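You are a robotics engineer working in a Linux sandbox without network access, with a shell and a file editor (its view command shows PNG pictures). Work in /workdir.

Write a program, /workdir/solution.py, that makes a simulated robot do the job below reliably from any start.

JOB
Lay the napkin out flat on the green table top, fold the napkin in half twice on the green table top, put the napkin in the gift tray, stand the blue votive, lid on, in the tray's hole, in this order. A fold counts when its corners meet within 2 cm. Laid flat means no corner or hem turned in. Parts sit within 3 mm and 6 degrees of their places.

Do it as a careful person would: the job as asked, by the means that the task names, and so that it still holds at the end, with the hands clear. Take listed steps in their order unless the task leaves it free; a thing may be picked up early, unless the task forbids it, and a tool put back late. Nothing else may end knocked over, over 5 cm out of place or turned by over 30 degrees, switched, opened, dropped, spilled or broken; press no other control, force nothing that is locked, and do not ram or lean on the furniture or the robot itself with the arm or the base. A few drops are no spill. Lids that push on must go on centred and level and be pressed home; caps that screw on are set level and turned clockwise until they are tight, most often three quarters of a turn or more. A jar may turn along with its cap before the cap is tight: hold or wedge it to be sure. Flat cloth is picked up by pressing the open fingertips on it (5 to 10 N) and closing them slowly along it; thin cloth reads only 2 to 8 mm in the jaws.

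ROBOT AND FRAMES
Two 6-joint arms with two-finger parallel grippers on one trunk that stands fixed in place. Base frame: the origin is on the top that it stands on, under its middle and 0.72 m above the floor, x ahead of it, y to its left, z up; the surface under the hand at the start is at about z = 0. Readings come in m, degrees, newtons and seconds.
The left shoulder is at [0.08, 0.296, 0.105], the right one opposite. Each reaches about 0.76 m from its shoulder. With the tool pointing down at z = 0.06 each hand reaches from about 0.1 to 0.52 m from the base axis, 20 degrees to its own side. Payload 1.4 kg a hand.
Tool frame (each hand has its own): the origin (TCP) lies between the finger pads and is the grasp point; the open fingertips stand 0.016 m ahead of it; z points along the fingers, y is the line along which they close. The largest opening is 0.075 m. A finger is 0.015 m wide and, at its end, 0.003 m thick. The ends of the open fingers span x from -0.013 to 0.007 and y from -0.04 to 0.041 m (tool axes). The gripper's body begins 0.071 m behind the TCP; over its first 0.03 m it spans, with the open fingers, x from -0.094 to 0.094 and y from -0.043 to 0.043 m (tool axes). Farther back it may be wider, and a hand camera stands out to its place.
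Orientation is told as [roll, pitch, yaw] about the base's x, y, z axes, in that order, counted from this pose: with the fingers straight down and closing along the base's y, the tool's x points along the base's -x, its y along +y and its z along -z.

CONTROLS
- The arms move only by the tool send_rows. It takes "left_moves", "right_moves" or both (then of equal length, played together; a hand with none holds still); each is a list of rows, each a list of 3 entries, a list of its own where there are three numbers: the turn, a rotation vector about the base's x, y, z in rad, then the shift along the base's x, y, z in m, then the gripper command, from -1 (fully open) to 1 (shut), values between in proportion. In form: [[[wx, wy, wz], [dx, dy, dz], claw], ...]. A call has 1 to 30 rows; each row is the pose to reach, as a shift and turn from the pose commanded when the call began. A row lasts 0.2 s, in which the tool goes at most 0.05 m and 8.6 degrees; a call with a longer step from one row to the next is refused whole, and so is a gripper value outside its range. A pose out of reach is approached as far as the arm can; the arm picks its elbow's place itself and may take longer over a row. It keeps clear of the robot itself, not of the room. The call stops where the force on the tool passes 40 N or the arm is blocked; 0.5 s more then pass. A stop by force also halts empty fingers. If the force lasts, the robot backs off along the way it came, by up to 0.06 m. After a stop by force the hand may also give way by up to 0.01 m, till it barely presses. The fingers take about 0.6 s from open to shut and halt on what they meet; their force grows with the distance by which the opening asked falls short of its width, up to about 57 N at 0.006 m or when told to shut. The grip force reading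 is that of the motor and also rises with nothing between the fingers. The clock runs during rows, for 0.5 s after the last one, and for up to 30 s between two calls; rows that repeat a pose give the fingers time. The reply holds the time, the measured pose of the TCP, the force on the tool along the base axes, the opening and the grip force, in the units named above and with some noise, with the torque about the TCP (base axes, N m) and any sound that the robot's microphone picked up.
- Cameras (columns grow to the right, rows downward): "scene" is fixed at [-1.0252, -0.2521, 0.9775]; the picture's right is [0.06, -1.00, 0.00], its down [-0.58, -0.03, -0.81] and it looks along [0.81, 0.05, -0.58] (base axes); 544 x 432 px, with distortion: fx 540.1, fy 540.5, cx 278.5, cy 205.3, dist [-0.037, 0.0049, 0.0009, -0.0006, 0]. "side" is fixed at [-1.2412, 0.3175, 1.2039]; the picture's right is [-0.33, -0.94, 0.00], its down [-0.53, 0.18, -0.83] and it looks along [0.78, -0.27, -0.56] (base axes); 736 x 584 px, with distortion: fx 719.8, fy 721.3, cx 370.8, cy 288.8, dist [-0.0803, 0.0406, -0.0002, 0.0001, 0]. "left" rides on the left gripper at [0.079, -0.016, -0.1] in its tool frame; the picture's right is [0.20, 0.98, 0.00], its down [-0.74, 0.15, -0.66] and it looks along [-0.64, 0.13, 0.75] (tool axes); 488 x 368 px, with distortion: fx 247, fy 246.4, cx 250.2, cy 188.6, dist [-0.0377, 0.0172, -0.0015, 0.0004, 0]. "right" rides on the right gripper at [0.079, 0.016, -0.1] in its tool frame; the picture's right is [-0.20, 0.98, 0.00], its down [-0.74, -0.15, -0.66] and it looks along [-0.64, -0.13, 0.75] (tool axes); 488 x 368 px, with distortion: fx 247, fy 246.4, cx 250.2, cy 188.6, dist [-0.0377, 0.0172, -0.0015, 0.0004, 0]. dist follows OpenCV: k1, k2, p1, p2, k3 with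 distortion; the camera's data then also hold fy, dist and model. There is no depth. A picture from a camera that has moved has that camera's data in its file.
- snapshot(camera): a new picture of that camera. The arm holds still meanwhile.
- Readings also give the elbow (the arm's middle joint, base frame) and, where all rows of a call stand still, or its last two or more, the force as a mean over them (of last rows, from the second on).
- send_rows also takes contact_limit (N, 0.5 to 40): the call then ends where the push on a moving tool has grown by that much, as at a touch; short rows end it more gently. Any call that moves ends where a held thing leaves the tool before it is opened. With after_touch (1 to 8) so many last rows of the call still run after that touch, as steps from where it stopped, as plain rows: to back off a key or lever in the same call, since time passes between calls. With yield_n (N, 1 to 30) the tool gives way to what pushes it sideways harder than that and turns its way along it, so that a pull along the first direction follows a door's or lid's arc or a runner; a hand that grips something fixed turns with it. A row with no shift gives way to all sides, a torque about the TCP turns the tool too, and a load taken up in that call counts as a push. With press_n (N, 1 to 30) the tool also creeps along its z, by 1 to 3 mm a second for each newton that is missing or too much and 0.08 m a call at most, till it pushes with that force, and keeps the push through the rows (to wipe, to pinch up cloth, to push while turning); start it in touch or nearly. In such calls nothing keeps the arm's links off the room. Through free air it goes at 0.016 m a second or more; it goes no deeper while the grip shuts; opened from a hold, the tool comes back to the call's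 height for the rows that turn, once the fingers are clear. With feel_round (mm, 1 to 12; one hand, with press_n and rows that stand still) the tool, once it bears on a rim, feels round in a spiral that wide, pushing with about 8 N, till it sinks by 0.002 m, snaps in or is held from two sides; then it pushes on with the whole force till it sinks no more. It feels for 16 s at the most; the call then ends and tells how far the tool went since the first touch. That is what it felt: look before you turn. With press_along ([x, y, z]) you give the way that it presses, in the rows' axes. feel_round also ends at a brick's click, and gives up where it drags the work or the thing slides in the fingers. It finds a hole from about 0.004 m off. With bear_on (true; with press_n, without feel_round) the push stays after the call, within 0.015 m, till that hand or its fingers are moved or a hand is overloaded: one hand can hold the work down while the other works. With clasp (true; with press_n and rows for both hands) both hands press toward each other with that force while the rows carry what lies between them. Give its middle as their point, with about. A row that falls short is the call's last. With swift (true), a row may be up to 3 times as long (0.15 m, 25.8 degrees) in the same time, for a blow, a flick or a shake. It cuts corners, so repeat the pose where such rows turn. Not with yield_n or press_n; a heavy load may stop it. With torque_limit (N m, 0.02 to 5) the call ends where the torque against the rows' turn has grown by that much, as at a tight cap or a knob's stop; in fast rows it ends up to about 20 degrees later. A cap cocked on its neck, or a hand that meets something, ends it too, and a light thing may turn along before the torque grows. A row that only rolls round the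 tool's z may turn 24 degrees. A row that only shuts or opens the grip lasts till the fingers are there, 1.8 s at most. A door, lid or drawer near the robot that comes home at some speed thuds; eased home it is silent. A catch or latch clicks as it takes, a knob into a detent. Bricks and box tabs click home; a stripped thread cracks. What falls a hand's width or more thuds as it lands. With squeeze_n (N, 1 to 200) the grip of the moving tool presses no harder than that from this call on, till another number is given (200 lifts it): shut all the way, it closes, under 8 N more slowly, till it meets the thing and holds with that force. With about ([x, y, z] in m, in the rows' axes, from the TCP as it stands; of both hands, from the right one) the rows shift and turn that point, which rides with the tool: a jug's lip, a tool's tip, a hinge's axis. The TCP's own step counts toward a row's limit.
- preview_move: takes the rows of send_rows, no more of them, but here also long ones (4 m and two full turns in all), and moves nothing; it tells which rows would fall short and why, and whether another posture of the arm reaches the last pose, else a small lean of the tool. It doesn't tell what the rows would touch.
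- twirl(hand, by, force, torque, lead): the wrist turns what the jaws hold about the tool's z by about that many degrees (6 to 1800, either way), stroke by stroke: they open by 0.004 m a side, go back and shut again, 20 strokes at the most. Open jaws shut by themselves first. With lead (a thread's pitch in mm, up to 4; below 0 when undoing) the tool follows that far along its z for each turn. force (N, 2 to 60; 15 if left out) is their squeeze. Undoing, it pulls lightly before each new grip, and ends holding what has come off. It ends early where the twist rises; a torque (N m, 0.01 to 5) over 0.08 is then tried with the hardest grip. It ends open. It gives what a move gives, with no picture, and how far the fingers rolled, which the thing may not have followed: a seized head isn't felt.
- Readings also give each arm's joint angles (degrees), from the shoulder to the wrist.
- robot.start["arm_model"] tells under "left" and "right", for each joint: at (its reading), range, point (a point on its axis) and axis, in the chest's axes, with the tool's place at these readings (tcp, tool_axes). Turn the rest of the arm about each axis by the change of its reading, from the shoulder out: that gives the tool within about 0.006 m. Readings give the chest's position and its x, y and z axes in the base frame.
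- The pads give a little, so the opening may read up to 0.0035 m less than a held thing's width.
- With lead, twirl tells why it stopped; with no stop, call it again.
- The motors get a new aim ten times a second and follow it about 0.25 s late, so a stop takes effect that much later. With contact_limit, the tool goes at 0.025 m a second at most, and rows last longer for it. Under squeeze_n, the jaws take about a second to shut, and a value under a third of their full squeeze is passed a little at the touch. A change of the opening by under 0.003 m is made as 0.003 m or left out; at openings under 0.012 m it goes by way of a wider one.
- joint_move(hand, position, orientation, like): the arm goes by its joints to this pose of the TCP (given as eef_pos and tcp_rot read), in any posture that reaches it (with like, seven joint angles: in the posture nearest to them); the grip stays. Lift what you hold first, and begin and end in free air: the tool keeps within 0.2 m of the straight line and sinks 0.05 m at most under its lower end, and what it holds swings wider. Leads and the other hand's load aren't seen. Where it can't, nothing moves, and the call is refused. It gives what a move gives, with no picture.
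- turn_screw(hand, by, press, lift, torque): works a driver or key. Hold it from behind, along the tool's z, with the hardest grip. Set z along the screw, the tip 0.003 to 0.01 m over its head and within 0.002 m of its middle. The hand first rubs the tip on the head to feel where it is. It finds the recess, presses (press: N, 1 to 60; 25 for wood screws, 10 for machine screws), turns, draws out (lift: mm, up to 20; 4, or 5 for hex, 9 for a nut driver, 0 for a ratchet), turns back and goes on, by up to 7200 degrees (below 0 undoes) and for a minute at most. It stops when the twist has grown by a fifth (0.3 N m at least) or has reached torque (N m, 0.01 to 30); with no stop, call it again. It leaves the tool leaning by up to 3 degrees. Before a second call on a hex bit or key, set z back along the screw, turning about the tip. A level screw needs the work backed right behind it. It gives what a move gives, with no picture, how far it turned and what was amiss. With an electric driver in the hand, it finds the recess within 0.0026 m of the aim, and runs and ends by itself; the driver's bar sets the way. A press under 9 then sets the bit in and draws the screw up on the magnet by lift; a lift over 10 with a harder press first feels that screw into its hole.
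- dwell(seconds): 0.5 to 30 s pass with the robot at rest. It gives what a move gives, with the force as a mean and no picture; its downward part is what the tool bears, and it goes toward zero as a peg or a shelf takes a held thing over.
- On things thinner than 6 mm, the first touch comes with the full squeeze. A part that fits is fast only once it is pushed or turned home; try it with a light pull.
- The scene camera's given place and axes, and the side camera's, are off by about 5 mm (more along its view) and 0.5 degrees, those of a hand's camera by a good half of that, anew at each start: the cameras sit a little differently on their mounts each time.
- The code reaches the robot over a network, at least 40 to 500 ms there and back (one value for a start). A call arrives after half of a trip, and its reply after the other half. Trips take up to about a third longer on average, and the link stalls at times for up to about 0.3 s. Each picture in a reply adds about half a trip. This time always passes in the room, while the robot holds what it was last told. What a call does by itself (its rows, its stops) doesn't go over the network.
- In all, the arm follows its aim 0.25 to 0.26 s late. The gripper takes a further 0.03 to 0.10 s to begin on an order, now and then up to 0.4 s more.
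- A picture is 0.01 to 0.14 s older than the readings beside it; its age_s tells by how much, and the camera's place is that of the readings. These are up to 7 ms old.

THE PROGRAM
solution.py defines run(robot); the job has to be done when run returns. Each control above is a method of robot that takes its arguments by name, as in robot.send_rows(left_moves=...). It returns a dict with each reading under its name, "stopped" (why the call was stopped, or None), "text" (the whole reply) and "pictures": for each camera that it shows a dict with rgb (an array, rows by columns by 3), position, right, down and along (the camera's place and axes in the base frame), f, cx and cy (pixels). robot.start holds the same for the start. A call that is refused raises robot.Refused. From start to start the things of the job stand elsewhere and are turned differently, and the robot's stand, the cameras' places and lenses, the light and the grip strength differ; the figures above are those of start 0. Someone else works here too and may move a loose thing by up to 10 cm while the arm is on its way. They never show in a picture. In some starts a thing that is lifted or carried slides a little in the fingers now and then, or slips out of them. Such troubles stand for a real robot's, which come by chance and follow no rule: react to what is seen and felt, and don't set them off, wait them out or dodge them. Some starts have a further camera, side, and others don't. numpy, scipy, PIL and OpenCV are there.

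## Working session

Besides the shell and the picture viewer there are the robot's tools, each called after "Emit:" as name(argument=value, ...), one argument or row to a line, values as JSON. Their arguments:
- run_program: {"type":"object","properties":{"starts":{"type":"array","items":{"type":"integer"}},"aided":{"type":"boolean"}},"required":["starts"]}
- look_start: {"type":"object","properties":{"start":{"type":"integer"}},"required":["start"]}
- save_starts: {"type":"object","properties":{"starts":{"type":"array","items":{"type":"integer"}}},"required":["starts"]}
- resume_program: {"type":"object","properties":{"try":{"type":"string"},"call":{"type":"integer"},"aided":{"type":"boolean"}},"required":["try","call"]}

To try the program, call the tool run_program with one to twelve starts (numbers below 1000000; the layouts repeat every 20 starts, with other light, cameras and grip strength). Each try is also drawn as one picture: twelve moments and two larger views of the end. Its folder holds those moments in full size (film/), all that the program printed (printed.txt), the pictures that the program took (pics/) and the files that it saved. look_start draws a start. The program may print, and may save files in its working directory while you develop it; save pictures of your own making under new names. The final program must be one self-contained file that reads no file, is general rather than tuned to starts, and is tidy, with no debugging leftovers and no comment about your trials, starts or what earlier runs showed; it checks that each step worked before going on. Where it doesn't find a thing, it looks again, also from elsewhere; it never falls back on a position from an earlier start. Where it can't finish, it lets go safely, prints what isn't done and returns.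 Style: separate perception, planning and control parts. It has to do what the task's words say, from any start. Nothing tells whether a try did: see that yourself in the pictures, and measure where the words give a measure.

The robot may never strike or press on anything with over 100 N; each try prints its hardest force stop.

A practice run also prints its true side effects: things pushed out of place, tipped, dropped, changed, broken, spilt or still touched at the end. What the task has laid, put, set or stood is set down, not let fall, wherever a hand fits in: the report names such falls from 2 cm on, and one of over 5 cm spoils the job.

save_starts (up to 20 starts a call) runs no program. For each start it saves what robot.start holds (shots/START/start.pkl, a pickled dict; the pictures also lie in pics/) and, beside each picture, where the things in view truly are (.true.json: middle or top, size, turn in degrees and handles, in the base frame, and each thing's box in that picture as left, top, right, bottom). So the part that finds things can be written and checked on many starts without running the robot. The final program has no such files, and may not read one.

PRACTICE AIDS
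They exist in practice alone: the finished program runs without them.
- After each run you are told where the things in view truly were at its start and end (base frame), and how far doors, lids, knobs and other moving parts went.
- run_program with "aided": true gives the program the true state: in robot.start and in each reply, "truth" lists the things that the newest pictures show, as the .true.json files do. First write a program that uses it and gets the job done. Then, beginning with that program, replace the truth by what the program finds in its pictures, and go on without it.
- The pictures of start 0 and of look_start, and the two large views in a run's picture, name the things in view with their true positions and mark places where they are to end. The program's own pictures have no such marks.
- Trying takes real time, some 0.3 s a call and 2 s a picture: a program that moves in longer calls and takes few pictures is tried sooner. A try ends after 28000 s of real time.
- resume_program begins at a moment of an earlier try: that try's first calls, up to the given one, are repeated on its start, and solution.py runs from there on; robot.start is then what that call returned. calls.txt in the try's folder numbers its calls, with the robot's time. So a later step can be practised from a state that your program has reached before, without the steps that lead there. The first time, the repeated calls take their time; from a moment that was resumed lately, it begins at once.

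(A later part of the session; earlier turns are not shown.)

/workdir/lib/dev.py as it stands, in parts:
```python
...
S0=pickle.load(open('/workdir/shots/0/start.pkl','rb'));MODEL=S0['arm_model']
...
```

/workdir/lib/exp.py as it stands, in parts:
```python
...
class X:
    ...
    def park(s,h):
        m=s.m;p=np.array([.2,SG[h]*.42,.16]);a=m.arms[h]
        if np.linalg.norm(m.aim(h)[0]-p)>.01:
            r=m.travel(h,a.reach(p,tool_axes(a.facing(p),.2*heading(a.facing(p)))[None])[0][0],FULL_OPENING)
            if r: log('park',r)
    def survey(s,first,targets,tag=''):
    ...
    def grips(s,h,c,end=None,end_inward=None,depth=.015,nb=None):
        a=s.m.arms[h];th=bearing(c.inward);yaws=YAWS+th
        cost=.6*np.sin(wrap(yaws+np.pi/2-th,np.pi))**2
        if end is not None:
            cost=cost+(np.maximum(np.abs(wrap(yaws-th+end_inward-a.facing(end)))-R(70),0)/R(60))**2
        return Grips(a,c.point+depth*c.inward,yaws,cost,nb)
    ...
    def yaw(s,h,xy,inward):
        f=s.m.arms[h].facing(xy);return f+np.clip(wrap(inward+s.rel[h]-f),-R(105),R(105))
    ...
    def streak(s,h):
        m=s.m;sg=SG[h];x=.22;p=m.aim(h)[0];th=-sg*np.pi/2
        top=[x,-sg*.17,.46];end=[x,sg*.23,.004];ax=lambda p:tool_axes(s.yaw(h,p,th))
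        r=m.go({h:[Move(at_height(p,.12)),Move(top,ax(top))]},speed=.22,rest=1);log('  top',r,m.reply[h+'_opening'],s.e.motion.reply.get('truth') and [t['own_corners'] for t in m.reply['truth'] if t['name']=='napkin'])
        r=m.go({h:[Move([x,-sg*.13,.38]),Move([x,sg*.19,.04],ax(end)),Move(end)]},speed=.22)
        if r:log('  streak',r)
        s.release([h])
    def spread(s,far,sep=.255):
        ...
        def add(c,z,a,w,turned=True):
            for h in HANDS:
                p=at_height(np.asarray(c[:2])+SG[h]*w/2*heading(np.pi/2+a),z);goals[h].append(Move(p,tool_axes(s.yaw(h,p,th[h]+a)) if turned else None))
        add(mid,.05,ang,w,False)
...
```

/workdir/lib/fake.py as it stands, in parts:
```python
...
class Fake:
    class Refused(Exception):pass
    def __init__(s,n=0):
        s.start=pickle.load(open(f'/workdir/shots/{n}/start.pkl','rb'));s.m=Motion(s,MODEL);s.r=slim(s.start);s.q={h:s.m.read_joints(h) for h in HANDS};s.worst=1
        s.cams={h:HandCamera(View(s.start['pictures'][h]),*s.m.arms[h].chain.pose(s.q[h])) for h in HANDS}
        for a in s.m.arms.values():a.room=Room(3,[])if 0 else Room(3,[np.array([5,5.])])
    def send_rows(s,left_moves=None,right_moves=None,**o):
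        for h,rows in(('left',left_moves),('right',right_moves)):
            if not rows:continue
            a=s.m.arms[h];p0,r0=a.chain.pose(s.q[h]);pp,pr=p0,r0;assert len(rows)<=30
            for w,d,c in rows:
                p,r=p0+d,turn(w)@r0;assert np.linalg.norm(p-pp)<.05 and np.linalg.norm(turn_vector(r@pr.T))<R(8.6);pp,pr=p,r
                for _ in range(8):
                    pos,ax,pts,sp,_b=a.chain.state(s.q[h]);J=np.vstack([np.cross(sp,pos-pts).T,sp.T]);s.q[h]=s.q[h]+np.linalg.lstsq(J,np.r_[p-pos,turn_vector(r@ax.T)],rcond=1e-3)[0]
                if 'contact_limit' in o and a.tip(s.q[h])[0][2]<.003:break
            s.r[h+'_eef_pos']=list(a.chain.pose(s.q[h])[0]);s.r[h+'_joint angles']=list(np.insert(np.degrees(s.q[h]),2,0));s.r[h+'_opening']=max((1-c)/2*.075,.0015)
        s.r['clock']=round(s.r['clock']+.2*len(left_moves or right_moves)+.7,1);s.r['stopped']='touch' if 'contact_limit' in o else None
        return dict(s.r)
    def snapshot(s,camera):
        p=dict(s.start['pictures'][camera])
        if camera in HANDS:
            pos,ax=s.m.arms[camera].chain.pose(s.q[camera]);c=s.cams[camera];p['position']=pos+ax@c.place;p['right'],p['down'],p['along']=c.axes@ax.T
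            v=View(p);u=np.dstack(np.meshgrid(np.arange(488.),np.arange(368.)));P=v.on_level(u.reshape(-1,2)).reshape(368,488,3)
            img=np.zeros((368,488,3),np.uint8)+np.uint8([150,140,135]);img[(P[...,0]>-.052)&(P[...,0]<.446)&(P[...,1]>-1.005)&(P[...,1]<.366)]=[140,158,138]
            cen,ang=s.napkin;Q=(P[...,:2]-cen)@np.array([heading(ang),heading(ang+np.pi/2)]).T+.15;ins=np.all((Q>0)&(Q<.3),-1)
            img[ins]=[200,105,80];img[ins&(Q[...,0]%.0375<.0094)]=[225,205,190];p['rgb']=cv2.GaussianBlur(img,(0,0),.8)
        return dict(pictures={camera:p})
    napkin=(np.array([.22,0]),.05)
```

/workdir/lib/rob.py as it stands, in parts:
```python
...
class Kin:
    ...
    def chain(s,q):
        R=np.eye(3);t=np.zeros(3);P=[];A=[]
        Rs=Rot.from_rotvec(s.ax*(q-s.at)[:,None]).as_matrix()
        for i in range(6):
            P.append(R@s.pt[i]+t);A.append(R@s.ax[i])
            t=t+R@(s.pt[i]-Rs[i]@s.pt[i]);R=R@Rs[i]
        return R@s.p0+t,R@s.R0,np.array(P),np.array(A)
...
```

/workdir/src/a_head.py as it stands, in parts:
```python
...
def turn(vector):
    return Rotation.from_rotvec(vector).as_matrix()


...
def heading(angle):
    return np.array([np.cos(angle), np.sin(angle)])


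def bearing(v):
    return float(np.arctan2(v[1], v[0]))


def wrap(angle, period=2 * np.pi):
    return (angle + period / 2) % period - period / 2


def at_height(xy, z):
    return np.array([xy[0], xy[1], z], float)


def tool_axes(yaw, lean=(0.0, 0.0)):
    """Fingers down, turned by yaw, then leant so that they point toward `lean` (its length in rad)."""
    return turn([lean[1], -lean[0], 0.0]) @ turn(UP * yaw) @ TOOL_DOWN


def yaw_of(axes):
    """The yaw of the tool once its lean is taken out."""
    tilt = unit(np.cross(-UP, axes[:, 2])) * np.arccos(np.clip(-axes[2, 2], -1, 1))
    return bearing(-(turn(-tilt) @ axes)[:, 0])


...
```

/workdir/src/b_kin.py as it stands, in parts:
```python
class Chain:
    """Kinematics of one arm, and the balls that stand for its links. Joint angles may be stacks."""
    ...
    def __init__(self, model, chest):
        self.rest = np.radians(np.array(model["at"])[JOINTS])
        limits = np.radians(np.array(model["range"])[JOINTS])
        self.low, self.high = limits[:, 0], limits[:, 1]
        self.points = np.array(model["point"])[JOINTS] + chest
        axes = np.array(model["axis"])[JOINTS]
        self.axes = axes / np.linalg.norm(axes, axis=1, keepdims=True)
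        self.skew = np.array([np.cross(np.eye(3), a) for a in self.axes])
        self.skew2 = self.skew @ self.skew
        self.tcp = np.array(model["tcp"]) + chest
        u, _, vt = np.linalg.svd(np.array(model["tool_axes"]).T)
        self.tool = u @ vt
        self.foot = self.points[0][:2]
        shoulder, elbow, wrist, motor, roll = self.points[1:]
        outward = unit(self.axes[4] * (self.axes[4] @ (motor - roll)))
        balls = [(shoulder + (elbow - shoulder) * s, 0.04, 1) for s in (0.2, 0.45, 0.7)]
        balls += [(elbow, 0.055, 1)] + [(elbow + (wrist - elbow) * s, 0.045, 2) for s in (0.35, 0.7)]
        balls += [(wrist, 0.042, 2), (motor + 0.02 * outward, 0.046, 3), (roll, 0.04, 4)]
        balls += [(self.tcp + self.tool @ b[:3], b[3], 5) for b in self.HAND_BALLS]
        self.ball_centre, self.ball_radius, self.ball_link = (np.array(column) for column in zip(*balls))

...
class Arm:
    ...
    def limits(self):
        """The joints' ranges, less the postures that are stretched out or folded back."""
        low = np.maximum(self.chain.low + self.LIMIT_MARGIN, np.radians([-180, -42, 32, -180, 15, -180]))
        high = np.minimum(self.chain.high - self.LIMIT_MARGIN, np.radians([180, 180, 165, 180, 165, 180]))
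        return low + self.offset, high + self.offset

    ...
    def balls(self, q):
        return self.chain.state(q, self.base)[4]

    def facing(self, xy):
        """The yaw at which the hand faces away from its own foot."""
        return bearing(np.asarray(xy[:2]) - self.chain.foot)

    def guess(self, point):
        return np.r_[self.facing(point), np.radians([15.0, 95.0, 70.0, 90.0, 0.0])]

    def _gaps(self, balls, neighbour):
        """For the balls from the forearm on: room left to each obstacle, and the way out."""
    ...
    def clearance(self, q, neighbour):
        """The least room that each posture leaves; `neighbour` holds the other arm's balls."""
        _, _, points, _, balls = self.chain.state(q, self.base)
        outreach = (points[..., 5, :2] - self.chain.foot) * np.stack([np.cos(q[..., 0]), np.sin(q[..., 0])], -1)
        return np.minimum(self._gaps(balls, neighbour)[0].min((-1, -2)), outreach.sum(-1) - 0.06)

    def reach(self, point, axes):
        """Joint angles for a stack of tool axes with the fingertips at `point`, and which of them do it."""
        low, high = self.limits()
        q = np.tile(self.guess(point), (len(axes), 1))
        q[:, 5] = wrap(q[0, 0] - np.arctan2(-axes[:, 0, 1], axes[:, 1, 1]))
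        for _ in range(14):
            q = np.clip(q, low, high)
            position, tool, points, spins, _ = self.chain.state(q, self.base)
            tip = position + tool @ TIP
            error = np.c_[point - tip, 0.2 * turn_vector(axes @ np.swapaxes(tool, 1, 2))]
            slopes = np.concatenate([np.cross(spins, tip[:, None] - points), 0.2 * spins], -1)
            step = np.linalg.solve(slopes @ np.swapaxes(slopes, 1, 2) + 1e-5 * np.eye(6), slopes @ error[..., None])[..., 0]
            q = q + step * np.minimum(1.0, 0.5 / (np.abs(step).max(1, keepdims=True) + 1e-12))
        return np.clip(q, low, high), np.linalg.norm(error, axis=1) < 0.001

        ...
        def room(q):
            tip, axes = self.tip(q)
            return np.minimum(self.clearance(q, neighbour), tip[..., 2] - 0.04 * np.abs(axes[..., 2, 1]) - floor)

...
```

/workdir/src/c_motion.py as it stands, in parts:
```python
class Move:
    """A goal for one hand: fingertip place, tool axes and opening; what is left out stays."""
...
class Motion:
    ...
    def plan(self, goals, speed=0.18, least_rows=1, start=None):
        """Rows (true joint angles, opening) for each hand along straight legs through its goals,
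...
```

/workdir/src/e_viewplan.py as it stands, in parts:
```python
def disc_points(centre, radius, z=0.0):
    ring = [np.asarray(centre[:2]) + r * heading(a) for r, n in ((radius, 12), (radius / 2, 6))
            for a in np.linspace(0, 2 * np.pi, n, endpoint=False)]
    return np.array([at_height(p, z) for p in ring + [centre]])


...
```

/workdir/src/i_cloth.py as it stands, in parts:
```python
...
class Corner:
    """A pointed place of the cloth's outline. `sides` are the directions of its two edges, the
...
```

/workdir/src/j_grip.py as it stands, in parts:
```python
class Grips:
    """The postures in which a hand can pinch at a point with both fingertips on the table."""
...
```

View /workdir/start0/pics/000_scene.png

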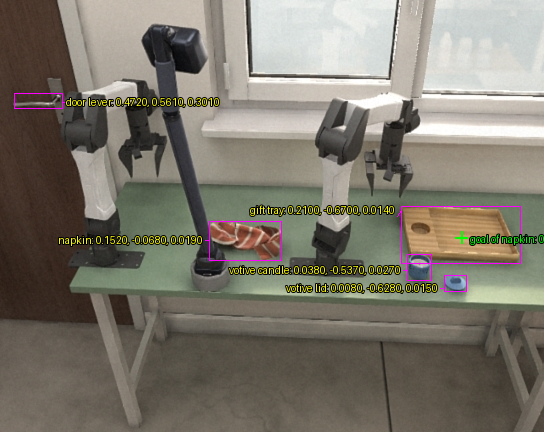

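```bash
mkdir -p /tmp/w && cd /tmp/w && cat > t2.py <<'E'
import sys; sys.path[:0]=['/workdir/lib','/workdir']
from fake import *; from exp import *
import os
if os.path.exists('log.txt'):os.remove('log.txt')
rb=Fake();x=X(rb);m=x.m;t=time.time()
print('ext',x.e.calibration.extent,x.e.room.table_back,[np.degrees(m.arms[h].offset) for h in HANDS])
M,cs=x.survey(L,disc_points([.22,0],.2),'first')
print('ext',x.e.calibration.extent,x.e.room.table_back,[np.degrees(m.arms[h].offset) for h in HANDS])
for c in cs: print(c.point,round(c.score,2),np.degrees(bearing(c.inward)).round())
for h in HANDS: m.arms[h].offset=np.zeros(6);m.arms[h].base=np.zeros(3)
x.e.room.table_back=.448
for px in (.05,.07,.09,.12,.2,.3,.33,.35,.37,.39,.41):
  out=[]
  for py in (.2,.15,.1,.05,0,-.05,-.1,-.15):
    G=Grips(m.arms[L],np.array([px,py]),YAWS,np.zeros(len(YAWS)))
    out.append('%3d:%3.0f'%(len(G),np.degrees(np.arccos(-G.axes[:,2,2].min())) if len(G) else -1))
  print(px,out)
E
python t2.py; cat log.txt
```

```text
ext [-0.065  0.446 -0.98   0.362] 0.4350000000000007 [array([-0.079, -0.034, -0.022, -0.788, -1.69 ,  3.643]), array([ 0.004, -0.045, -0.029, -1.035, -2.294,  0.458])]
ext [-0.056  0.442 -0.98   0.365] 0.4420772461772204 [array([-0.154, -0.006,  0.061,  0.001, -0.063, -0.274]), array([-0.021, -0.049,  0.   , -0.034, -2.074, -0.14 ])]
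[ 0.374 -0.141] 0.97 139.0
[0.359 0.16 ] 0.94 -133.0
[0.366 0.147] 0.88 -133.0
[ 0.386 -0.177] 0.7 136.0
[ 0.072 -0.159] 0.46 49.0
[0.058 0.136] 0.46 -43.0
0.05 ['  0: -1', '  0: -1', '  0: -1', '  0: -1', '  0: -1', '  0: -1', '  0: -1', '  0: -1']
0.07 ['  0: -1', '  0: -1', '  0: -1', '  0: -1', '  0: -1', '  0: -1', '  0: -1', '  0: -1']
0.09 ['  0: -1', '  0: -1', '  0: -1', '  0: -1', '  0: -1', '  0: -1', '  0: -1', '  0: -1']
0.12 ['  3: 24', '  3: 24', '  0: -1', '  0: -1', '  0: -1', '  0: -1', '  0: -1', '  0: -1']
0.2 [' 27:  0', ' 22:  0', '  9: 16', '  3: 24', '  0: -1', '  0: -1', '  0: -1', '  0: -1']
0.3 [' 33: 24', ' 23: 24', '  7: 24', '  1: 45', '  0: -1', '  0: -1', '  0: -1', '  0: -1']
0.33 [' 13: 31', '  7: 31', '  2: 38', '  0: -1', '  0: -1', '  0: -1', '  0: -1', '  0: -1']
0.35 ['  4: 38', '  3: 38', '  0: -1', '  0: -1', '  0: -1', '  0: -1', '  0: -1', '  0: -1']
0.37 ['  0: -1', '  0: -1', '  0: -1', '  0: -1', '  0: -1', '  0: -1', '  0: -1', '  0: -1']
0.39 ['  0: -1', '  0: -1', '  0: -1', '  0: -1', '  0: -1', '  0: -1', '  0: -1', '  0: -1']
0.41 ['  0: -1', '  0: -1', '  0: -1', '  0: -1', '  0: -1', '  0: -1', '  0: -1', '  0: -1']
SURVEY first 16.8 views [3, 4, 5] area 1.03 None 
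     [(0.97, None, 'O', 0), (0.94, None, 'O', 1), (0.88, None, 'O', 1), (0.7, None, 'O', 0), (0.46, None, 'W', 1), (0.46, None, 'W', 0)]
```

```bash
cd /tmp/w && cat > t3.py <<'E'
import sys; sys.path[:0]=['/workdir/lib','/workdir']
from fake import *; from exp import *
rb=Fake();x=X(rb);m=x.m
for h in HANDS: m.arms[h].offset=np.zeros(6);m.arms[h].base=np.zeros(3)
x.e.room.table_back=.448
a=m.arms[L]
print(np.degrees(a.limits()))
for P in ([.25,.1],[.25,0],[.1,.12],[.35,.137]):
  yaws=np.radians(np.arange(0,360,30));axes=turn(yaws[:,None]*UP)@TOOL_DOWN
  q,ok=a.reach(at_height(P,.004),axes)
  b=a.balls(q);g,_=a._gaps(b,None)
  print(P)
  for i in range(len(q)):
    k=np.unravel_index(g[i].argmin(),g[i].shape)
    print('  ',np.degrees(yaws[i]).round(),np.degrees(q[i]).round(),ok[i],a.clearance(q[i],None).round(3),k)
E
python t3.py
```

```text
[[-146.  -42.   32.  -86.   15. -116.]
 [ 171.  116.  165.   86.  165.  116.]]
[0.25, 0.1]
   0.0 [ 40.  13. 115.  52.  90.  40.] True -0.009 (np.int64(3), np.int64(1))
   30.0 [ 38.   9. 120.  52.  90.  68.] True -0.001 (np.int64(3), np.int64(1))
   60.0 [ 37.   4. 125.  51.  90.  97.] True 0.014 (np.int64(3), np.int64(1))
   90.0 [ 39.  -1. 130.  51.  90. 116.] False -0.007 (np.int64(3), np.int64(1))
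   120.0 [  50.  -11.  139.   52.   90. -116.] False -0.092 (np.int64(10), np.int64(1))
   150.0 [ 43. -11. 139.  52.  90. 116.] False -0.049 (np.int64(7), np.int64(4))
   180.0 [ 46. -17. 144.  54.  90. 116.] False -0.064 (np.int64(7), np.int64(4))
   210.0 [ 47. -24. 147.  57.  90. 116.] False -0.073 (np.int64(7), np.int64(4))
   240.0 [ 49. -30. 150.  60.  90. 116.] False -0.077 (np.int64(7), np.int64(4))
   270.0 [ 51.  14. 113.  52.  90. -27.] False -0.131 (np.int64(3), np.int64(1))
   300.0 [ 48.  15. 112.  53.  90. -12.] True -0.098 (np.int64(3), np.int64(1))
   330.0 [ 44.  15. 112.  53.  90.  14.] True -0.05 (np.int64(3), np.int64(1))
[0.25, 0]
   0.0 [52. 28. 94. 58. 90. 52.] True -0.15 (np.int64(3), np.int64(1))
   30.0 [ 50.  23. 101.  56.  90.  80.] True -0.126 (np.int64(3), np.int64(1))
   60.0 [ 51.  18. 108.  54.  90. 111.] True -0.126 (np.int64(3), np.int64(1))
   90.0 [ 52.  14. 114.  53.  90. 116.] False -0.141 (np.int64(5), np.int64(0))
   120.0 [ 54.   9. 120.  51.  90. 116.] False -0.151 (np.int64(5), np.int64(0))
   150.0 [ 56.   4. 125.  51.  90. 116.] False -0.159 (np.int64(5), np.int64(0))
   180.0 [ 58.  -3. 132.  50.  90. 116.] False -0.16 (np.int64(5), np.int64(0))
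   210.0 [ 59. -10. 138.  52.  90. 116.] False -0.156 (np.int64(10), np.int64(3))
   240.0 [ 55.  12. 118.  50.  90.  30.] False -0.16 (np.int64(5), np.int64(0))
   270.0 [ 61.  30.  90.  59.  90. -29.] False -0.272 (np.int64(5), np.int64(0))
   300.0 [58. 32. 88. 60. 90. -2.] True -0.235 (np.int64(3), np.int64(1))
   330.0 [55. 31. 90. 60. 90. 25.] True -0.19 (np.int64(3), np.int64(1))
[0.1, 0.12]
   0.0 [ 64. -11. 139.  52.  90.  64.] True -0.185 (np.int64(5), np.int64(4))
   30.0 [ 63. -17. 143.  54.  90.  93.] True -0.164 (np.int64(10), np.int64(2))
   60.0 [ 66. -23. 147.  56.  90. 116.] False -0.161 (np.int64(7), np.int64(4))
   90.0 [ 70. -30. 151.  59.  90. 116.] False -0.159 (np.int64(7), np.int64(4))
   120.0 [ 71. -42. 156.  64.  85. 116.] False -0.138 (np.int64(7), np.int64(4))
   150.0 [ 59. -42. 157.  76.  68. 116.] False -0.104 (np.int64(7), np.int64(4))
   180.0 [ 44. -42. 159.  86.  52. 116.] False -0.08 (np.int64(9), np.int64(4))
   210.0 [ 33. -42. 164.  86.  40. 116.] False -0.07 (np.int64(4), np.int64(4))
   240.0 [ 21. -42. 165.  86.  32. 116.] False -0.068 (np.int64(4), np.int64(4))
   270.0 [-146.  -42.  161.   74.  141.   -1.] False -0.048 (np.int64(9), np.int64(4))
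   300.0 [ 74.  -4. 133.  51.  90.  14.] True -0.254 (np.int64(10), np.int64(4))
   330.0 [ 69.  -7. 135.  51.  90.  39.] True -0.22 (np.int64(6), np.int64(3))
[0.35, 0.137]
   0.0 [26. 26. 97. 57. 90. 26.] True -0.114 (np.int64(3), np.int64(1))
   30.0 [ 23.  23. 101.  56.  90.  53.] True -0.109 (np.int64(3), np.int64(1))
   60.0 [ 21.  18. 108.  54.  90.  81.] True -0.092 (np.int64(3), np.int64(1))
   90.0 [ 22.  14. 114.  53.  90. 112.] True -0.069 (np.int64(3), np.int64(1))
   120.0 [  31.   -1.  130.   51.   90. -116.] False -0.022 (np.int64(10), np.int64(1))
   150.0 [  33.    4.  125.   51.   90. -116.] False -0.04 (np.int64(10), np.int64(1))
   180.0 [ 28.  -0. 130.  51.  90. 116.] False 0.005 (np.int64(3), np.int64(1))
   210.0 [ 29.  -5. 134.  51.  90. 116.] False 0.028 (np.int64(3), np.int64(1))
   240.0 [ 30. -10. 137.  53.  90. 116.] False 0.041 (np.int64(3), np.int64(1))
   270.0 [ 26.  14. 114.  52.  90.  30.] False -0.059 (np.int64(3), np.int64(1))
   300.0 [ 33.  26.  97.  57.  90. -27.] True -0.087 (np.int64(3), np.int64(1))
   330.0 [29. 27. 95. 58. 90. -1.] True -0.106 (np.int64(3), np.int64(1))
```

```bash
cd /workdir && python - <<'E'
import re
p='src/b_kin.py';s=open(p).read()
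s=s.replace("return np.r_[self.facing(point), np.radians([15.0, 95.0, 70.0, 90.0, 0.0])]","return np.r_[-self.facing(point), np.radians([15.0, 95.0, 70.0, 90.0, 0.0])]")
s=s.replace("np.stack([np.cos(q[..., 0]), np.sin(q[..., 0])], -1)","np.stack([np.cos(q[..., 0]), -np.sin(q[..., 0])], -1)")
s=s.replace("q[:, 5] = wrap(q[0, 0] - np.arctan2(-axes[:, 0, 1], axes[:, 1, 1]))","q[:, 5] = wrap(q[0, 0] + np.arctan2(-axes[:, 0, 1], axes[:, 1, 1]))")
open(p,'w').write(s)
E
cd /tmp/w && python t2.py && python - <<'E'
import sys; sys.path[:0]=['/workdir/lib','/workdir']
from dev import *
c=Chain(MODEL['left'],np.array(S0['chest position']))
print(c.points,c.axes,c.tcp,np.degrees(c.rest));print(np.c_[c.ball_centre,c.ball_radius,c.ball_link])
E
```

```text
ext [-0.065  0.446 -0.98   0.362] 0.4350000000000007 [array([-0.079, -0.034, -0.022, -0.788, -1.69 ,  3.643]), array([ 0.004, -0.045, -0.029, -1.035, -2.294,  0.458])]
ext [-0.061  0.438 -0.98   0.365] 0.43833542745042947 [array([-0.038,  0.218,  0.051,  0.108, -0.851, -0.375]), array([ 0.102, -0.039, -0.014,  0.44 , -1.436,  0.404])]
[0.354 0.157] 0.94 -133.0
[ 0.372 -0.137] 0.93 141.0
[0.06  0.141] 0.46 -43.0
[ 0.072 -0.158] 0.43 48.0
0.05 ['  0: -1', ' 26:  0', ' 32:  8', ' 13: 31', '  1: 45', '  3: 31', ' 16:  0', ' 25:  0']
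0.07 ['  0: -1', ' 30:  0', ' 45:  0', ' 26: 16', ' 18: 24', ' 14:  8', ' 29:  0', ' 32:  0']
0.09 ['  0: -1', ' 39:nan', ' 60:  0', ' 43:  0', ' 33:  8', ' 31:nan', ' 55:nan', ' 44:  0']
0.12 ['  4: 24', ' 81:nan', '106:nan', ' 74:  0', ' 60:  0', ' 63:nan', ' 97:nan', ' 70:  0']
0.2 ['106:nan', '139:nan', '151:nan', '146:nan', '133:nan', '133:nan', '125:nan', '102:nan']
0.3 [' 56:  0', ' 58:  0', ' 60:  0', ' 65:  0', ' 65:  0', ' 68:  0', ' 59:  0', ' 43: 16']
0.33 [' 20: 16', ' 21: 16', ' 22: 16', ' 22: 16', ' 22: 16', ' 20: 16', ' 17: 24', ' 13: 24']
0.35 ['  4: 38', '  4: 38', '  4: 38', '  4: 38', '  4: 38', '  4: 38', '  4: 38', '  4: 38']
0.37 ['  0: -1', '  0: -1', '  0: -1', '  0: -1', '  0: -1', '  0: -1', '  0: -1', '  0: -1']
0.39 ['  0: -1', '  0: -1', '  0: -1', '  0: -1', '  0: -1', '  0: -1', '  0: -1', '  0: -1']
0.41 ['  0: -1', '  0: -1', '  0: -1', '  0: -1', '  0: -1', '  0: -1', '  0: -1', '  0: -1']
[[0.06  0.3   0.064]
 [0.08  0.296 0.105]
 [0.097 0.292 0.368]
 [0.344 0.243 0.373]
 [0.383 0.235 0.299]
 [0.344 0.242 0.264]] [[ 0.     0.    -1.   ]
 [ 0.198  0.98   0.   ]
 [ 0.198  0.98   0.   ]
 [ 0.198  0.98   0.   ]
 [ 0.98  -0.198 -0.002]
 [ 0.003  0.004  1.   ]] [0.299 0.242 0.133] [11.41  3.85 98.9  77.34 89.72 11.26]
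[[0.083 0.295 0.158 0.04  1.   ]
 [0.087 0.294 0.224 0.04  1.   ]
 [0.092 0.294 0.289 0.04  1.   ]
 [0.097 0.292 0.368 0.055 1.   ]
 [0.183 0.275 0.37  0.045 2.   ]
 [0.27  0.258 0.372 0.045 2.   ]
 [0.344 0.243 0.373 0.042 2.   ]
 [0.402 0.231 0.299 0.046 3.   ]
 [0.344 0.242 0.264 0.04  4.   ]
 [0.32  0.292 0.187 0.025 5.   ]
 [0.32  0.192 0.188 0.025 5.   ]
 [0.375 0.287 0.2   0.02  5.   ]
 [0.375 0.197 0.201 0.02  5.   ]
 [0.344 0.242 0.228 0.048 5.   ]
 [0.217 0.243 0.239 0.028 5.   ]
 [0.265 0.243 0.245 0.018 5.   ]]/tmp/w/t2.py:16: RuntimeWarning: invalid value encountered in arccos
  out.append('%3d:%3.0f'%(len(G),np.degrees(np.arccos(-G.axes[:,2,2].min())) if len(G) else -1))
```

```bash
cd /tmp/w && sed -i 's/napkin=(np.array(\[.22,0\]),.05)/napkin=(np.array([.207,0]),.0)/' /workdir/lib/fake.py && python t.py; cat log.txt
```

```text
SURVEY first 19.6 views [3, 4, 5] area 1.00 None 
     [(0.93, None, 'O', 0), (0.9, None, 'O', 1), (0.36, None, 'W', 0), (0.34, None, 'W', 1)]
pair [ 0.349 -0.152] [0.353 0.147] (np.float64(3.5870418776652264), True)
  close left shift [-3.5  5.3] score 0.90->0.75
  pinch left 34.7 at [0.339 0.141] lean -45 rel -149 touch 0.0013 tip [0.339 0.141 0.001] open 0.0015 0.1
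  close right shift [2.3 1.1] score 0.93->0.87
  pinch right 43.5 at [ 0.341 -0.141] lean -38 rel -46 touch -0.0035 tip [ 0.341 -0.141 -0.003] open 0.0015 0.1
  hang None 6.206335383118183e-17 [0.0015, 0.0015] [[-1.3, 0.4, -1.0], [-1.3, 0.4, -1.5]]
    None
  laid None [array([0.387, 0.128, 0.01 ]), array([ 0.387, -0.127,  0.01 ])]
pair [ 0.349 -0.152] [ 0.049 -0.154] (np.float64(4.676025044395096), False)
  close left shift [2.3 9.7] score 0.34->0.41
  pinch left 75.9 at [ 0.062 -0.134] lean -16 rel 31 touch 0.0002 tip [ 0.062 -0.134  0.   ] open 0.0015 0.1
  close right shift [2.5 0.6] score 0.93->0.75
  pinch right 84.7 at [ 0.341 -0.141] lean -45 rel -30 touch -0.0033 tip [ 0.341 -0.141 -0.003] open 0.0015 0.1
  hang None 3.531750209484288e-05 [0.0015, 0.0015] [[-1.3, 0.4, -1.0], [-1.3, 0.4, -1.5]]
    None
  laid None [array([0.085, 0.127, 0.008]), array([ 0.085, -0.128,  0.008])]
pair [0.353 0.147] [0.054 0.149] None
pair [0.054 0.149] [ 0.049 -0.154] None
  close left shift [0.4 5.2] score 0.93->0.68
  pinch left 112.9 at [ 0.34  -0.136] lean -45 rel -58 touch 0.0013 tip [ 0.34  -0.136  0.001] open 0.0015 0.1
  top None 0.0015 None
  close right shift [3.4 1.3] score 0.93->0.90
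  pinch right 142.3 at [ 0.342 -0.14 ] lean -38 rel -46 touch -0.0035 tip [ 0.342 -0.14  -0.003] open 0.0015 0.1
  top out of reach 0.0015 None
4.467298269271851 156.1
```

```bash
cd /tmp/w && cat > t4.py <<'E'
import sys; sys.path[:0]=['/workdir/lib','/workdir']
from fake import *; from exp import *
rb=Fake();x=X(rb);m=x.m
for h in HANDS: m.arms[h].offset=np.zeros(6);m.arms[h].base=np.zeros(3)
x.e.room.table_back=.448
x.park(L);x.park(Rr)
h=Rr;a=m.arms[h]
c=Corner(np.array([.352,-.15]),np.array([[0,1.],[-1,0]]),1,True,0,None)
G=x.grips(h,c,[.22,SG[h]*.23],-SG[h]*np.pi/2)
q=G.q[0];p,ax=a.tip(q);x.rel[h]=yaw_of(ax)-bearing(c.inward);print(np.degrees(q),np.degrees(x.rel[h]))
sg=-1;top=[.22,-sg*.17,.46];th=-sg*np.pi/2;axf=lambda p:tool_axes(x.yaw(h,p,th))
goals=[Move(at_height(p,.12)),Move(top,axf(top))]
P,miss=m.plan({h:goals},speed=.22,start={h:q});print(miss)
for qq,_ in P[h]:
    t,A=a.tip(qq);print(t,np.degrees(qq).round(),a.clearance(qq,m.balls(L)).round(3),A[:,2])
E
python t4.py
```

```text
[ 38.024  -3.109 137.795  13.699 112.289  31.64 ] -135.00000000000003
0.06707011909224529
[ 0.341 -0.139  0.043] [ 38.  -7. 132.  24. 112.  32.] 0.012 [ 0.616  0.    -0.788]
[ 0.341 -0.139  0.081] [ 38. -10. 125.  33. 112.  32.] 0.012 [ 0.616  0.    -0.788]
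[ 0.341 -0.139  0.12 ] [ 38. -11. 117.  43. 112.  32.] 0.012 [ 0.616  0.    -0.788]
[ 0.33  -0.111  0.151] [ 42.  -6. 104.  55. 112.  40.] -0.019 [ 0.567  0.    -0.824]
[ 0.319 -0.083  0.182] [ 46.   0.  90.  67. 112.  48.] -0.058 [ 0.516  0.    -0.856]
[ 0.308 -0.055  0.213] [ 49.   8.  73.  81. 111.  55.] -0.097 [ 0.464  0.    -0.886]
[ 0.297 -0.027  0.244] [ 52.  11.  61.  86. 109.  60.] -0.13 [ 0.462  0.077 -0.884]
[ 0.292 -0.012  0.259] [ 53.  12.  58.  86. 107.  63.] -0.144 [ 0.472  0.138 -0.871]
[0.286 0.001 0.275] [ 55.  12.  55.  86. 106.  65.] -0.158 [ 0.48   0.198 -0.855]
[0.281 0.016 0.29 ] [ 56.  12.  52.  86. 105.  68.] -0.17 [ 0.482  0.257 -0.837]
[0.275 0.029 0.305] [ 57.  13.  48.  86. 103.  71.] -0.182 [ 0.483  0.316 -0.817]
[0.27  0.044 0.321] [ 58.  14.  44.  86. 102.  74.] -0.193 [ 0.478  0.373 -0.795]
[0.264 0.057 0.336] [ 59.  15.  40.  86. 100.  77.] -0.204 [ 0.47   0.429 -0.771]
[0.259 0.072 0.352] [59. 17. 36. 86. 98. 81.] -0.213 [ 0.456  0.484 -0.747]
[0.253 0.086 0.367] [60. 18. 32. 86. 96. 86.] -0.222 [ 0.44   0.538 -0.719]
[0.256 0.092 0.363] [ 64.  19.  32.  86. 106.  91.] -0.259 [ 0.529  0.472 -0.706]
[0.257 0.098 0.363] [ 68.  20.  32.  86. 115.  96.] -0.293 [ 0.616  0.409 -0.673]
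[0.257 0.102 0.366] [ 72.  21.  32.  86. 124. 101.] -0.325 [ 0.7    0.351 -0.622]
[0.254 0.107 0.373] [ 76.  21.  32.  86. 133. 106.] -0.353 [ 0.777  0.299 -0.554]
[0.25  0.11  0.384] [ 80.  22.  32.  86. 142. 111.] -0.376 [ 0.846  0.253 -0.469]
[0.242 0.113 0.398] [ 84.  23.  32.  86. 152. 116.] -0.393 [ 0.904  0.213 -0.37 ]
[0.233 0.116 0.404] [ 87.  24.  32.  86. 158. 116.] -0.406 [ 0.938  0.186 -0.292]
[0.222 0.119 0.411] [ 90.  25.  32.  86. 165. 116.] -0.415 [ 0.965  0.163 -0.207]
[0.203 0.119 0.42 ] [ 93.  24.  32.  86. 165. 116.] -0.408 [ 0.956  0.213 -0.203]
```

```bash
cd /workdir && python - <<'E'
p='src/b_kin.py';s=open(p).read()
s=s.replace("        self.foot = self.points[0][:2]\n","        self.foot = self.points[0][:2]\n        self.sense = np.sign(self.axes[0, 2])        # the two arms count their turns in opposite ways\n")
s=s.replace("return np.r_[-self.facing(point), np.radians([15.0, 95.0, 70.0, 90.0, 0.0])]","return np.r_[self.chain.sense * self.facing(point), np.radians([15.0, 95.0, 70.0, 90.0, 0.0])]")
s=s.replace("""        outreach = (points[..., 5, :2] - self.chain.foot) * np.stack([np.cos(q[..., 0]), -np.sin(q[..., 0])], -1)""","""        facing = self.chain.sense * q[..., 0]
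        outreach = (points[..., 5, :2] - self.chain.foot) * np.stack([np.cos(facing), np.sin(facing)], -1)""")
s=s.replace("q[:, 5] = wrap(q[0, 0] + np.arctan2(-axes[:, 0, 1], axes[:, 1, 1]))","q[:, 5] = wrap(q[0, 0] - self.chain.sense * np.arctan2(-axes[:, 0, 1], axes[:, 1, 1]))")
s=s.replace("""    def guess(self, point):""","""    def easy_axes(self, point, yaw):
        \"\"\"Tool axes at that yaw, leant away from the foot as far as the wrist needs at that place.\"\"\"
        outreach = np.linalg.norm(point[:2] - self.chain.foot)
        lean = max(2.6 * (point[2] - 0.14), 2.6 * (point[2] - 0.14) + 2.4 * (outreach - 0.36), 0.0)
        return tool_axes(yaw, min(lean, 1.3) * heading(self.facing(point)))

    def guess(self, point):""")
open(p,'w').write(s)
p='lib/exp.py';s=open(p).read()
s=s.replace("ax=lambda p:tool_axes(s.yaw(h,p,th))","ax=lambda p:m.arms[h].easy_axes(np.array(p),s.yaw(h,p,th))")
s=s.replace("Move([x,-sg*.13,.38]),Move([x,sg*.19,.04],ax(end))","Move([x,-sg*.13,.38],ax([x,-sg*.13,.38])),Move([x,sg*.03,.2],ax([x,sg*.03,.2])),Move([x,sg*.19,.04],ax(end))")
s=s.replace("Move(p,tool_axes(s.yaw(h,p,th[h]+a)) if turned else None)","Move(p,m.arms[h].easy_axes(p,s.yaw(h,p,th[h]+a)) if turned else None)")
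open(p,'w').write(s)
E
cd /tmp/w && python - <<'E'
import sys; sys.path[:0]=['/workdir/lib','/workdir']
from dev import *
for h in HANDS:
  c=Chain(MODEL[h],np.array(S0['chest position']));print(c.axes,np.degrees(c.low),np.degrees(c.high))
E
python t.py; cat log.txt;  sed -i 's/axf=lambda p:tool_axes(x.yaw(h,p,th))/axf=lambda p:a.easy_axes(np.array(p),x.yaw(h,p,th))/' t4.py; python t4.py
```

```text
[[ 0.     0.    -1.   ]
 [ 0.198  0.98   0.   ]
 [ 0.198  0.98   0.   ]
 [ 0.198  0.98   0.   ]
 [ 0.98  -0.198 -0.002]
 [ 0.003  0.004  1.   ]] [-148.  -88.    2.  -88.    2. -118.] [173. 118. 175.  88. 178. 118.]
[[ 0.     0.     1.   ]
 [ 0.589  0.808  0.   ]
 [ 0.589  0.808  0.   ]
 [ 0.589  0.808  0.   ]
 [-0.808  0.589  0.   ]
 [-0.     0.    -1.   ]] [-148.  -88.    2.  -88.    2. -118.] [173. 118. 175.  88. 178. 118.]
SURVEY first 20.2 views [3, 4, 5] area 0.99 None 
     [(0.98, None, 'O', 1), (0.93, None, 'O', 0), (0.49, None, 'W', 0), (0.38, None, 'W', 1)]
pair [0.35  0.145] [ 0.35  -0.151] (np.float64(3.213201305024235), True)
  close left shift [0.9 5.9] score 0.98->0.92
  pinch left 34.5 at [0.34 0.14] lean -38 rel -135 touch 0.0010 tip [0.34  0.14  0.001] open 0.0015 0.1
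  close right shift [3.6 0.3] score 0.93->0.84
  pinch right 43.3 at [ 0.343 -0.14 ] lean -38 rel -44 touch -0.0035 tip [ 0.343 -0.14  -0.003] open 0.0015 0.1
  hang None 5.721958498152797e-17 [0.0015, 0.0015] [[-1.3, 0.4, -1.0], [-1.3, 0.4, -1.5]]
    None
  laid out of reach [array([0.09 , 0.127, 0.33 ]), array([ 0.09 , -0.127,  0.33 ])]
pair [0.35  0.145] [0.05  0.151] (np.float64(2.6920493823134235), True)
  close left shift [ 0.9 -0.5] score 0.49->0.46
  pinch left 64.8 at [0.062 0.139] lean 8 rel 135 touch -0.0002 tip [ 0.062  0.139 -0.   ] open 0.0015 0.1
  close right shift [4.5 1.3] score 0.98->0.78
  pinch right 80.5 at [0.344 0.136] lean -38 rel -136 touch -0.0035 tip [ 0.344  0.136 -0.003] open 0.0015 0.1
  hang None 5.551115123125783e-17 [0.0015, 0.0015] [[-1.3, 0.4, -1.0], [-1.3, 0.4, -1.5]]
    None
  laid None [array([0.388, 0.127, 0.01 ]), array([ 0.388, -0.127,  0.01 ])]
pair [ 0.35  -0.151] [ 0.05  -0.155] (np.float64(2.3012842472635873), True)
  close left shift [ 1.9 -2.4] score 0.93->0.86
  pinch left 116.7 at [ 0.341 -0.143] lean 31 rel 152 touch -0.0036 tip [ 0.341 -0.143 -0.004] open 0.0015 0.1
  close right shift [ 8.6 -2.3] score 0.38->0.43
  pinch right 126.1 at [ 0.069 -0.146] lean -16 rel 58 touch 0.0002 tip [ 0.069 -0.146  0.   ] open 0.0015 0.1
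  hang None 6.798699777552591e-17 [0.0015, 0.0015] [[-1.3, 0.4, -1.0], [-1.3, 0.4, -1.5]]
    None
  laid None [array([0.388, 0.127, 0.009]), array([ 0.388, -0.128,  0.01 ])]
pair [0.05  0.151] [ 0.05  -0.155] (np.float64(0.3678674406971016), False)
  close left shift [ 2.1 -3.1] score 0.49->0.43
  pinch left 161.9 at [0.063 0.137] lean -8 rel -0 touch -0.0002 tip [ 0.063  0.137 -0.   ] open 0.0015 0.1
  close right shift [4.3 2.2] score 0.38->0.46
  pinch right 173.3 at [ 0.065 -0.142] lean -8 rel -166 touch -0.0002 tip [ 0.065 -0.142 -0.   ] open 0.0015 0.1
  hang None 1.796465571222308e-06 [0.0015, 0.0015] [[-1.3, 0.4, -1.0], [-1.3, 0.4, -1.5]]
    None
  laid out of reach [array([0.37 , 0.127, 0.33 ]), array([ 0.37 , -0.127,  0.33 ])]
  close left shift [2.1 5.2] score 0.98->0.87
  pinch left 195.5 at [0.341 0.14 ] lean -38 rel -135 touch 0.0010 tip [0.341 0.14  0.001] open 0.0015 0.1
  top None 0.0015 None
  close right shift [4.8 4.6] score 0.98->0.82
  pinch right 221.7 at [0.344 0.139] lean 31 rel 29 touch 0.0008 tip [0.344 0.139 0.001] open 0.0015 0.1
  top out of reach 0.0015 None
6.463456392288208 237.1
[ 38.024  -3.109 137.795  13.699 112.289  31.64 ] -135.00000000000003
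5.97211269014983e-08
[ 0.341 -0.139  0.043] [ 38.  -7. 132.  24. 112.  32.] 0.012 [ 0.616  0.    -0.788]
[ 0.341 -0.139  0.081] [ 38. -10. 125.  33. 112.  32.] 0.012 [ 0.616  0.    -0.788]
[ 0.341 -0.139  0.12 ] [ 38. -11. 117.  43. 112.  32.] 0.012 [ 0.616  0.    -0.788]
[ 0.33  -0.111  0.151] [ 40. -11. 110.  48. 108.  38.] 0.019 [ 0.594  0.093 -0.799]
[ 0.319 -0.083  0.182] [ 42. -10. 103.  53. 104.  44.] 0.026 [ 0.569  0.186 -0.801]
[ 0.308 -0.055  0.213] [ 44.  -9.  96.  57. 100.  50.] 0.033 [ 0.543  0.278 -0.792]
[ 0.297 -0.027  0.244] [46. -8. 89. 60. 97. 56.] 0.039 [ 0.515  0.369 -0.774]
[0.286 0.001 0.275] [49. -6. 82. 61. 94. 63.] 0.045 [ 0.486  0.456 -0.746]
[0.275 0.029 0.305] [51. -3. 76. 62. 91. 69.] 0.051 [ 0.455  0.539 -0.708]
[0.264 0.057 0.336] [53. -0. 69. 63. 88. 76.] 0.057 [ 0.424  0.618 -0.662]
[0.253 0.086 0.367] [56.  3. 62. 62. 86. 82.] 0.063 [ 0.392  0.691 -0.608]
[0.242 0.114 0.398] [58.  7. 55. 62. 85. 89.] 0.069 [ 0.36   0.757 -0.545]
[0.231 0.142 0.429] [61. 11. 46. 61. 84. 95.] 0.076 [ 0.327  0.816 -0.476]
[0.22 0.17 0.46] [ 63.  18.  35.  61.  83. 102.] 0.082 [ 0.296  0.868 -0.4  ]
```

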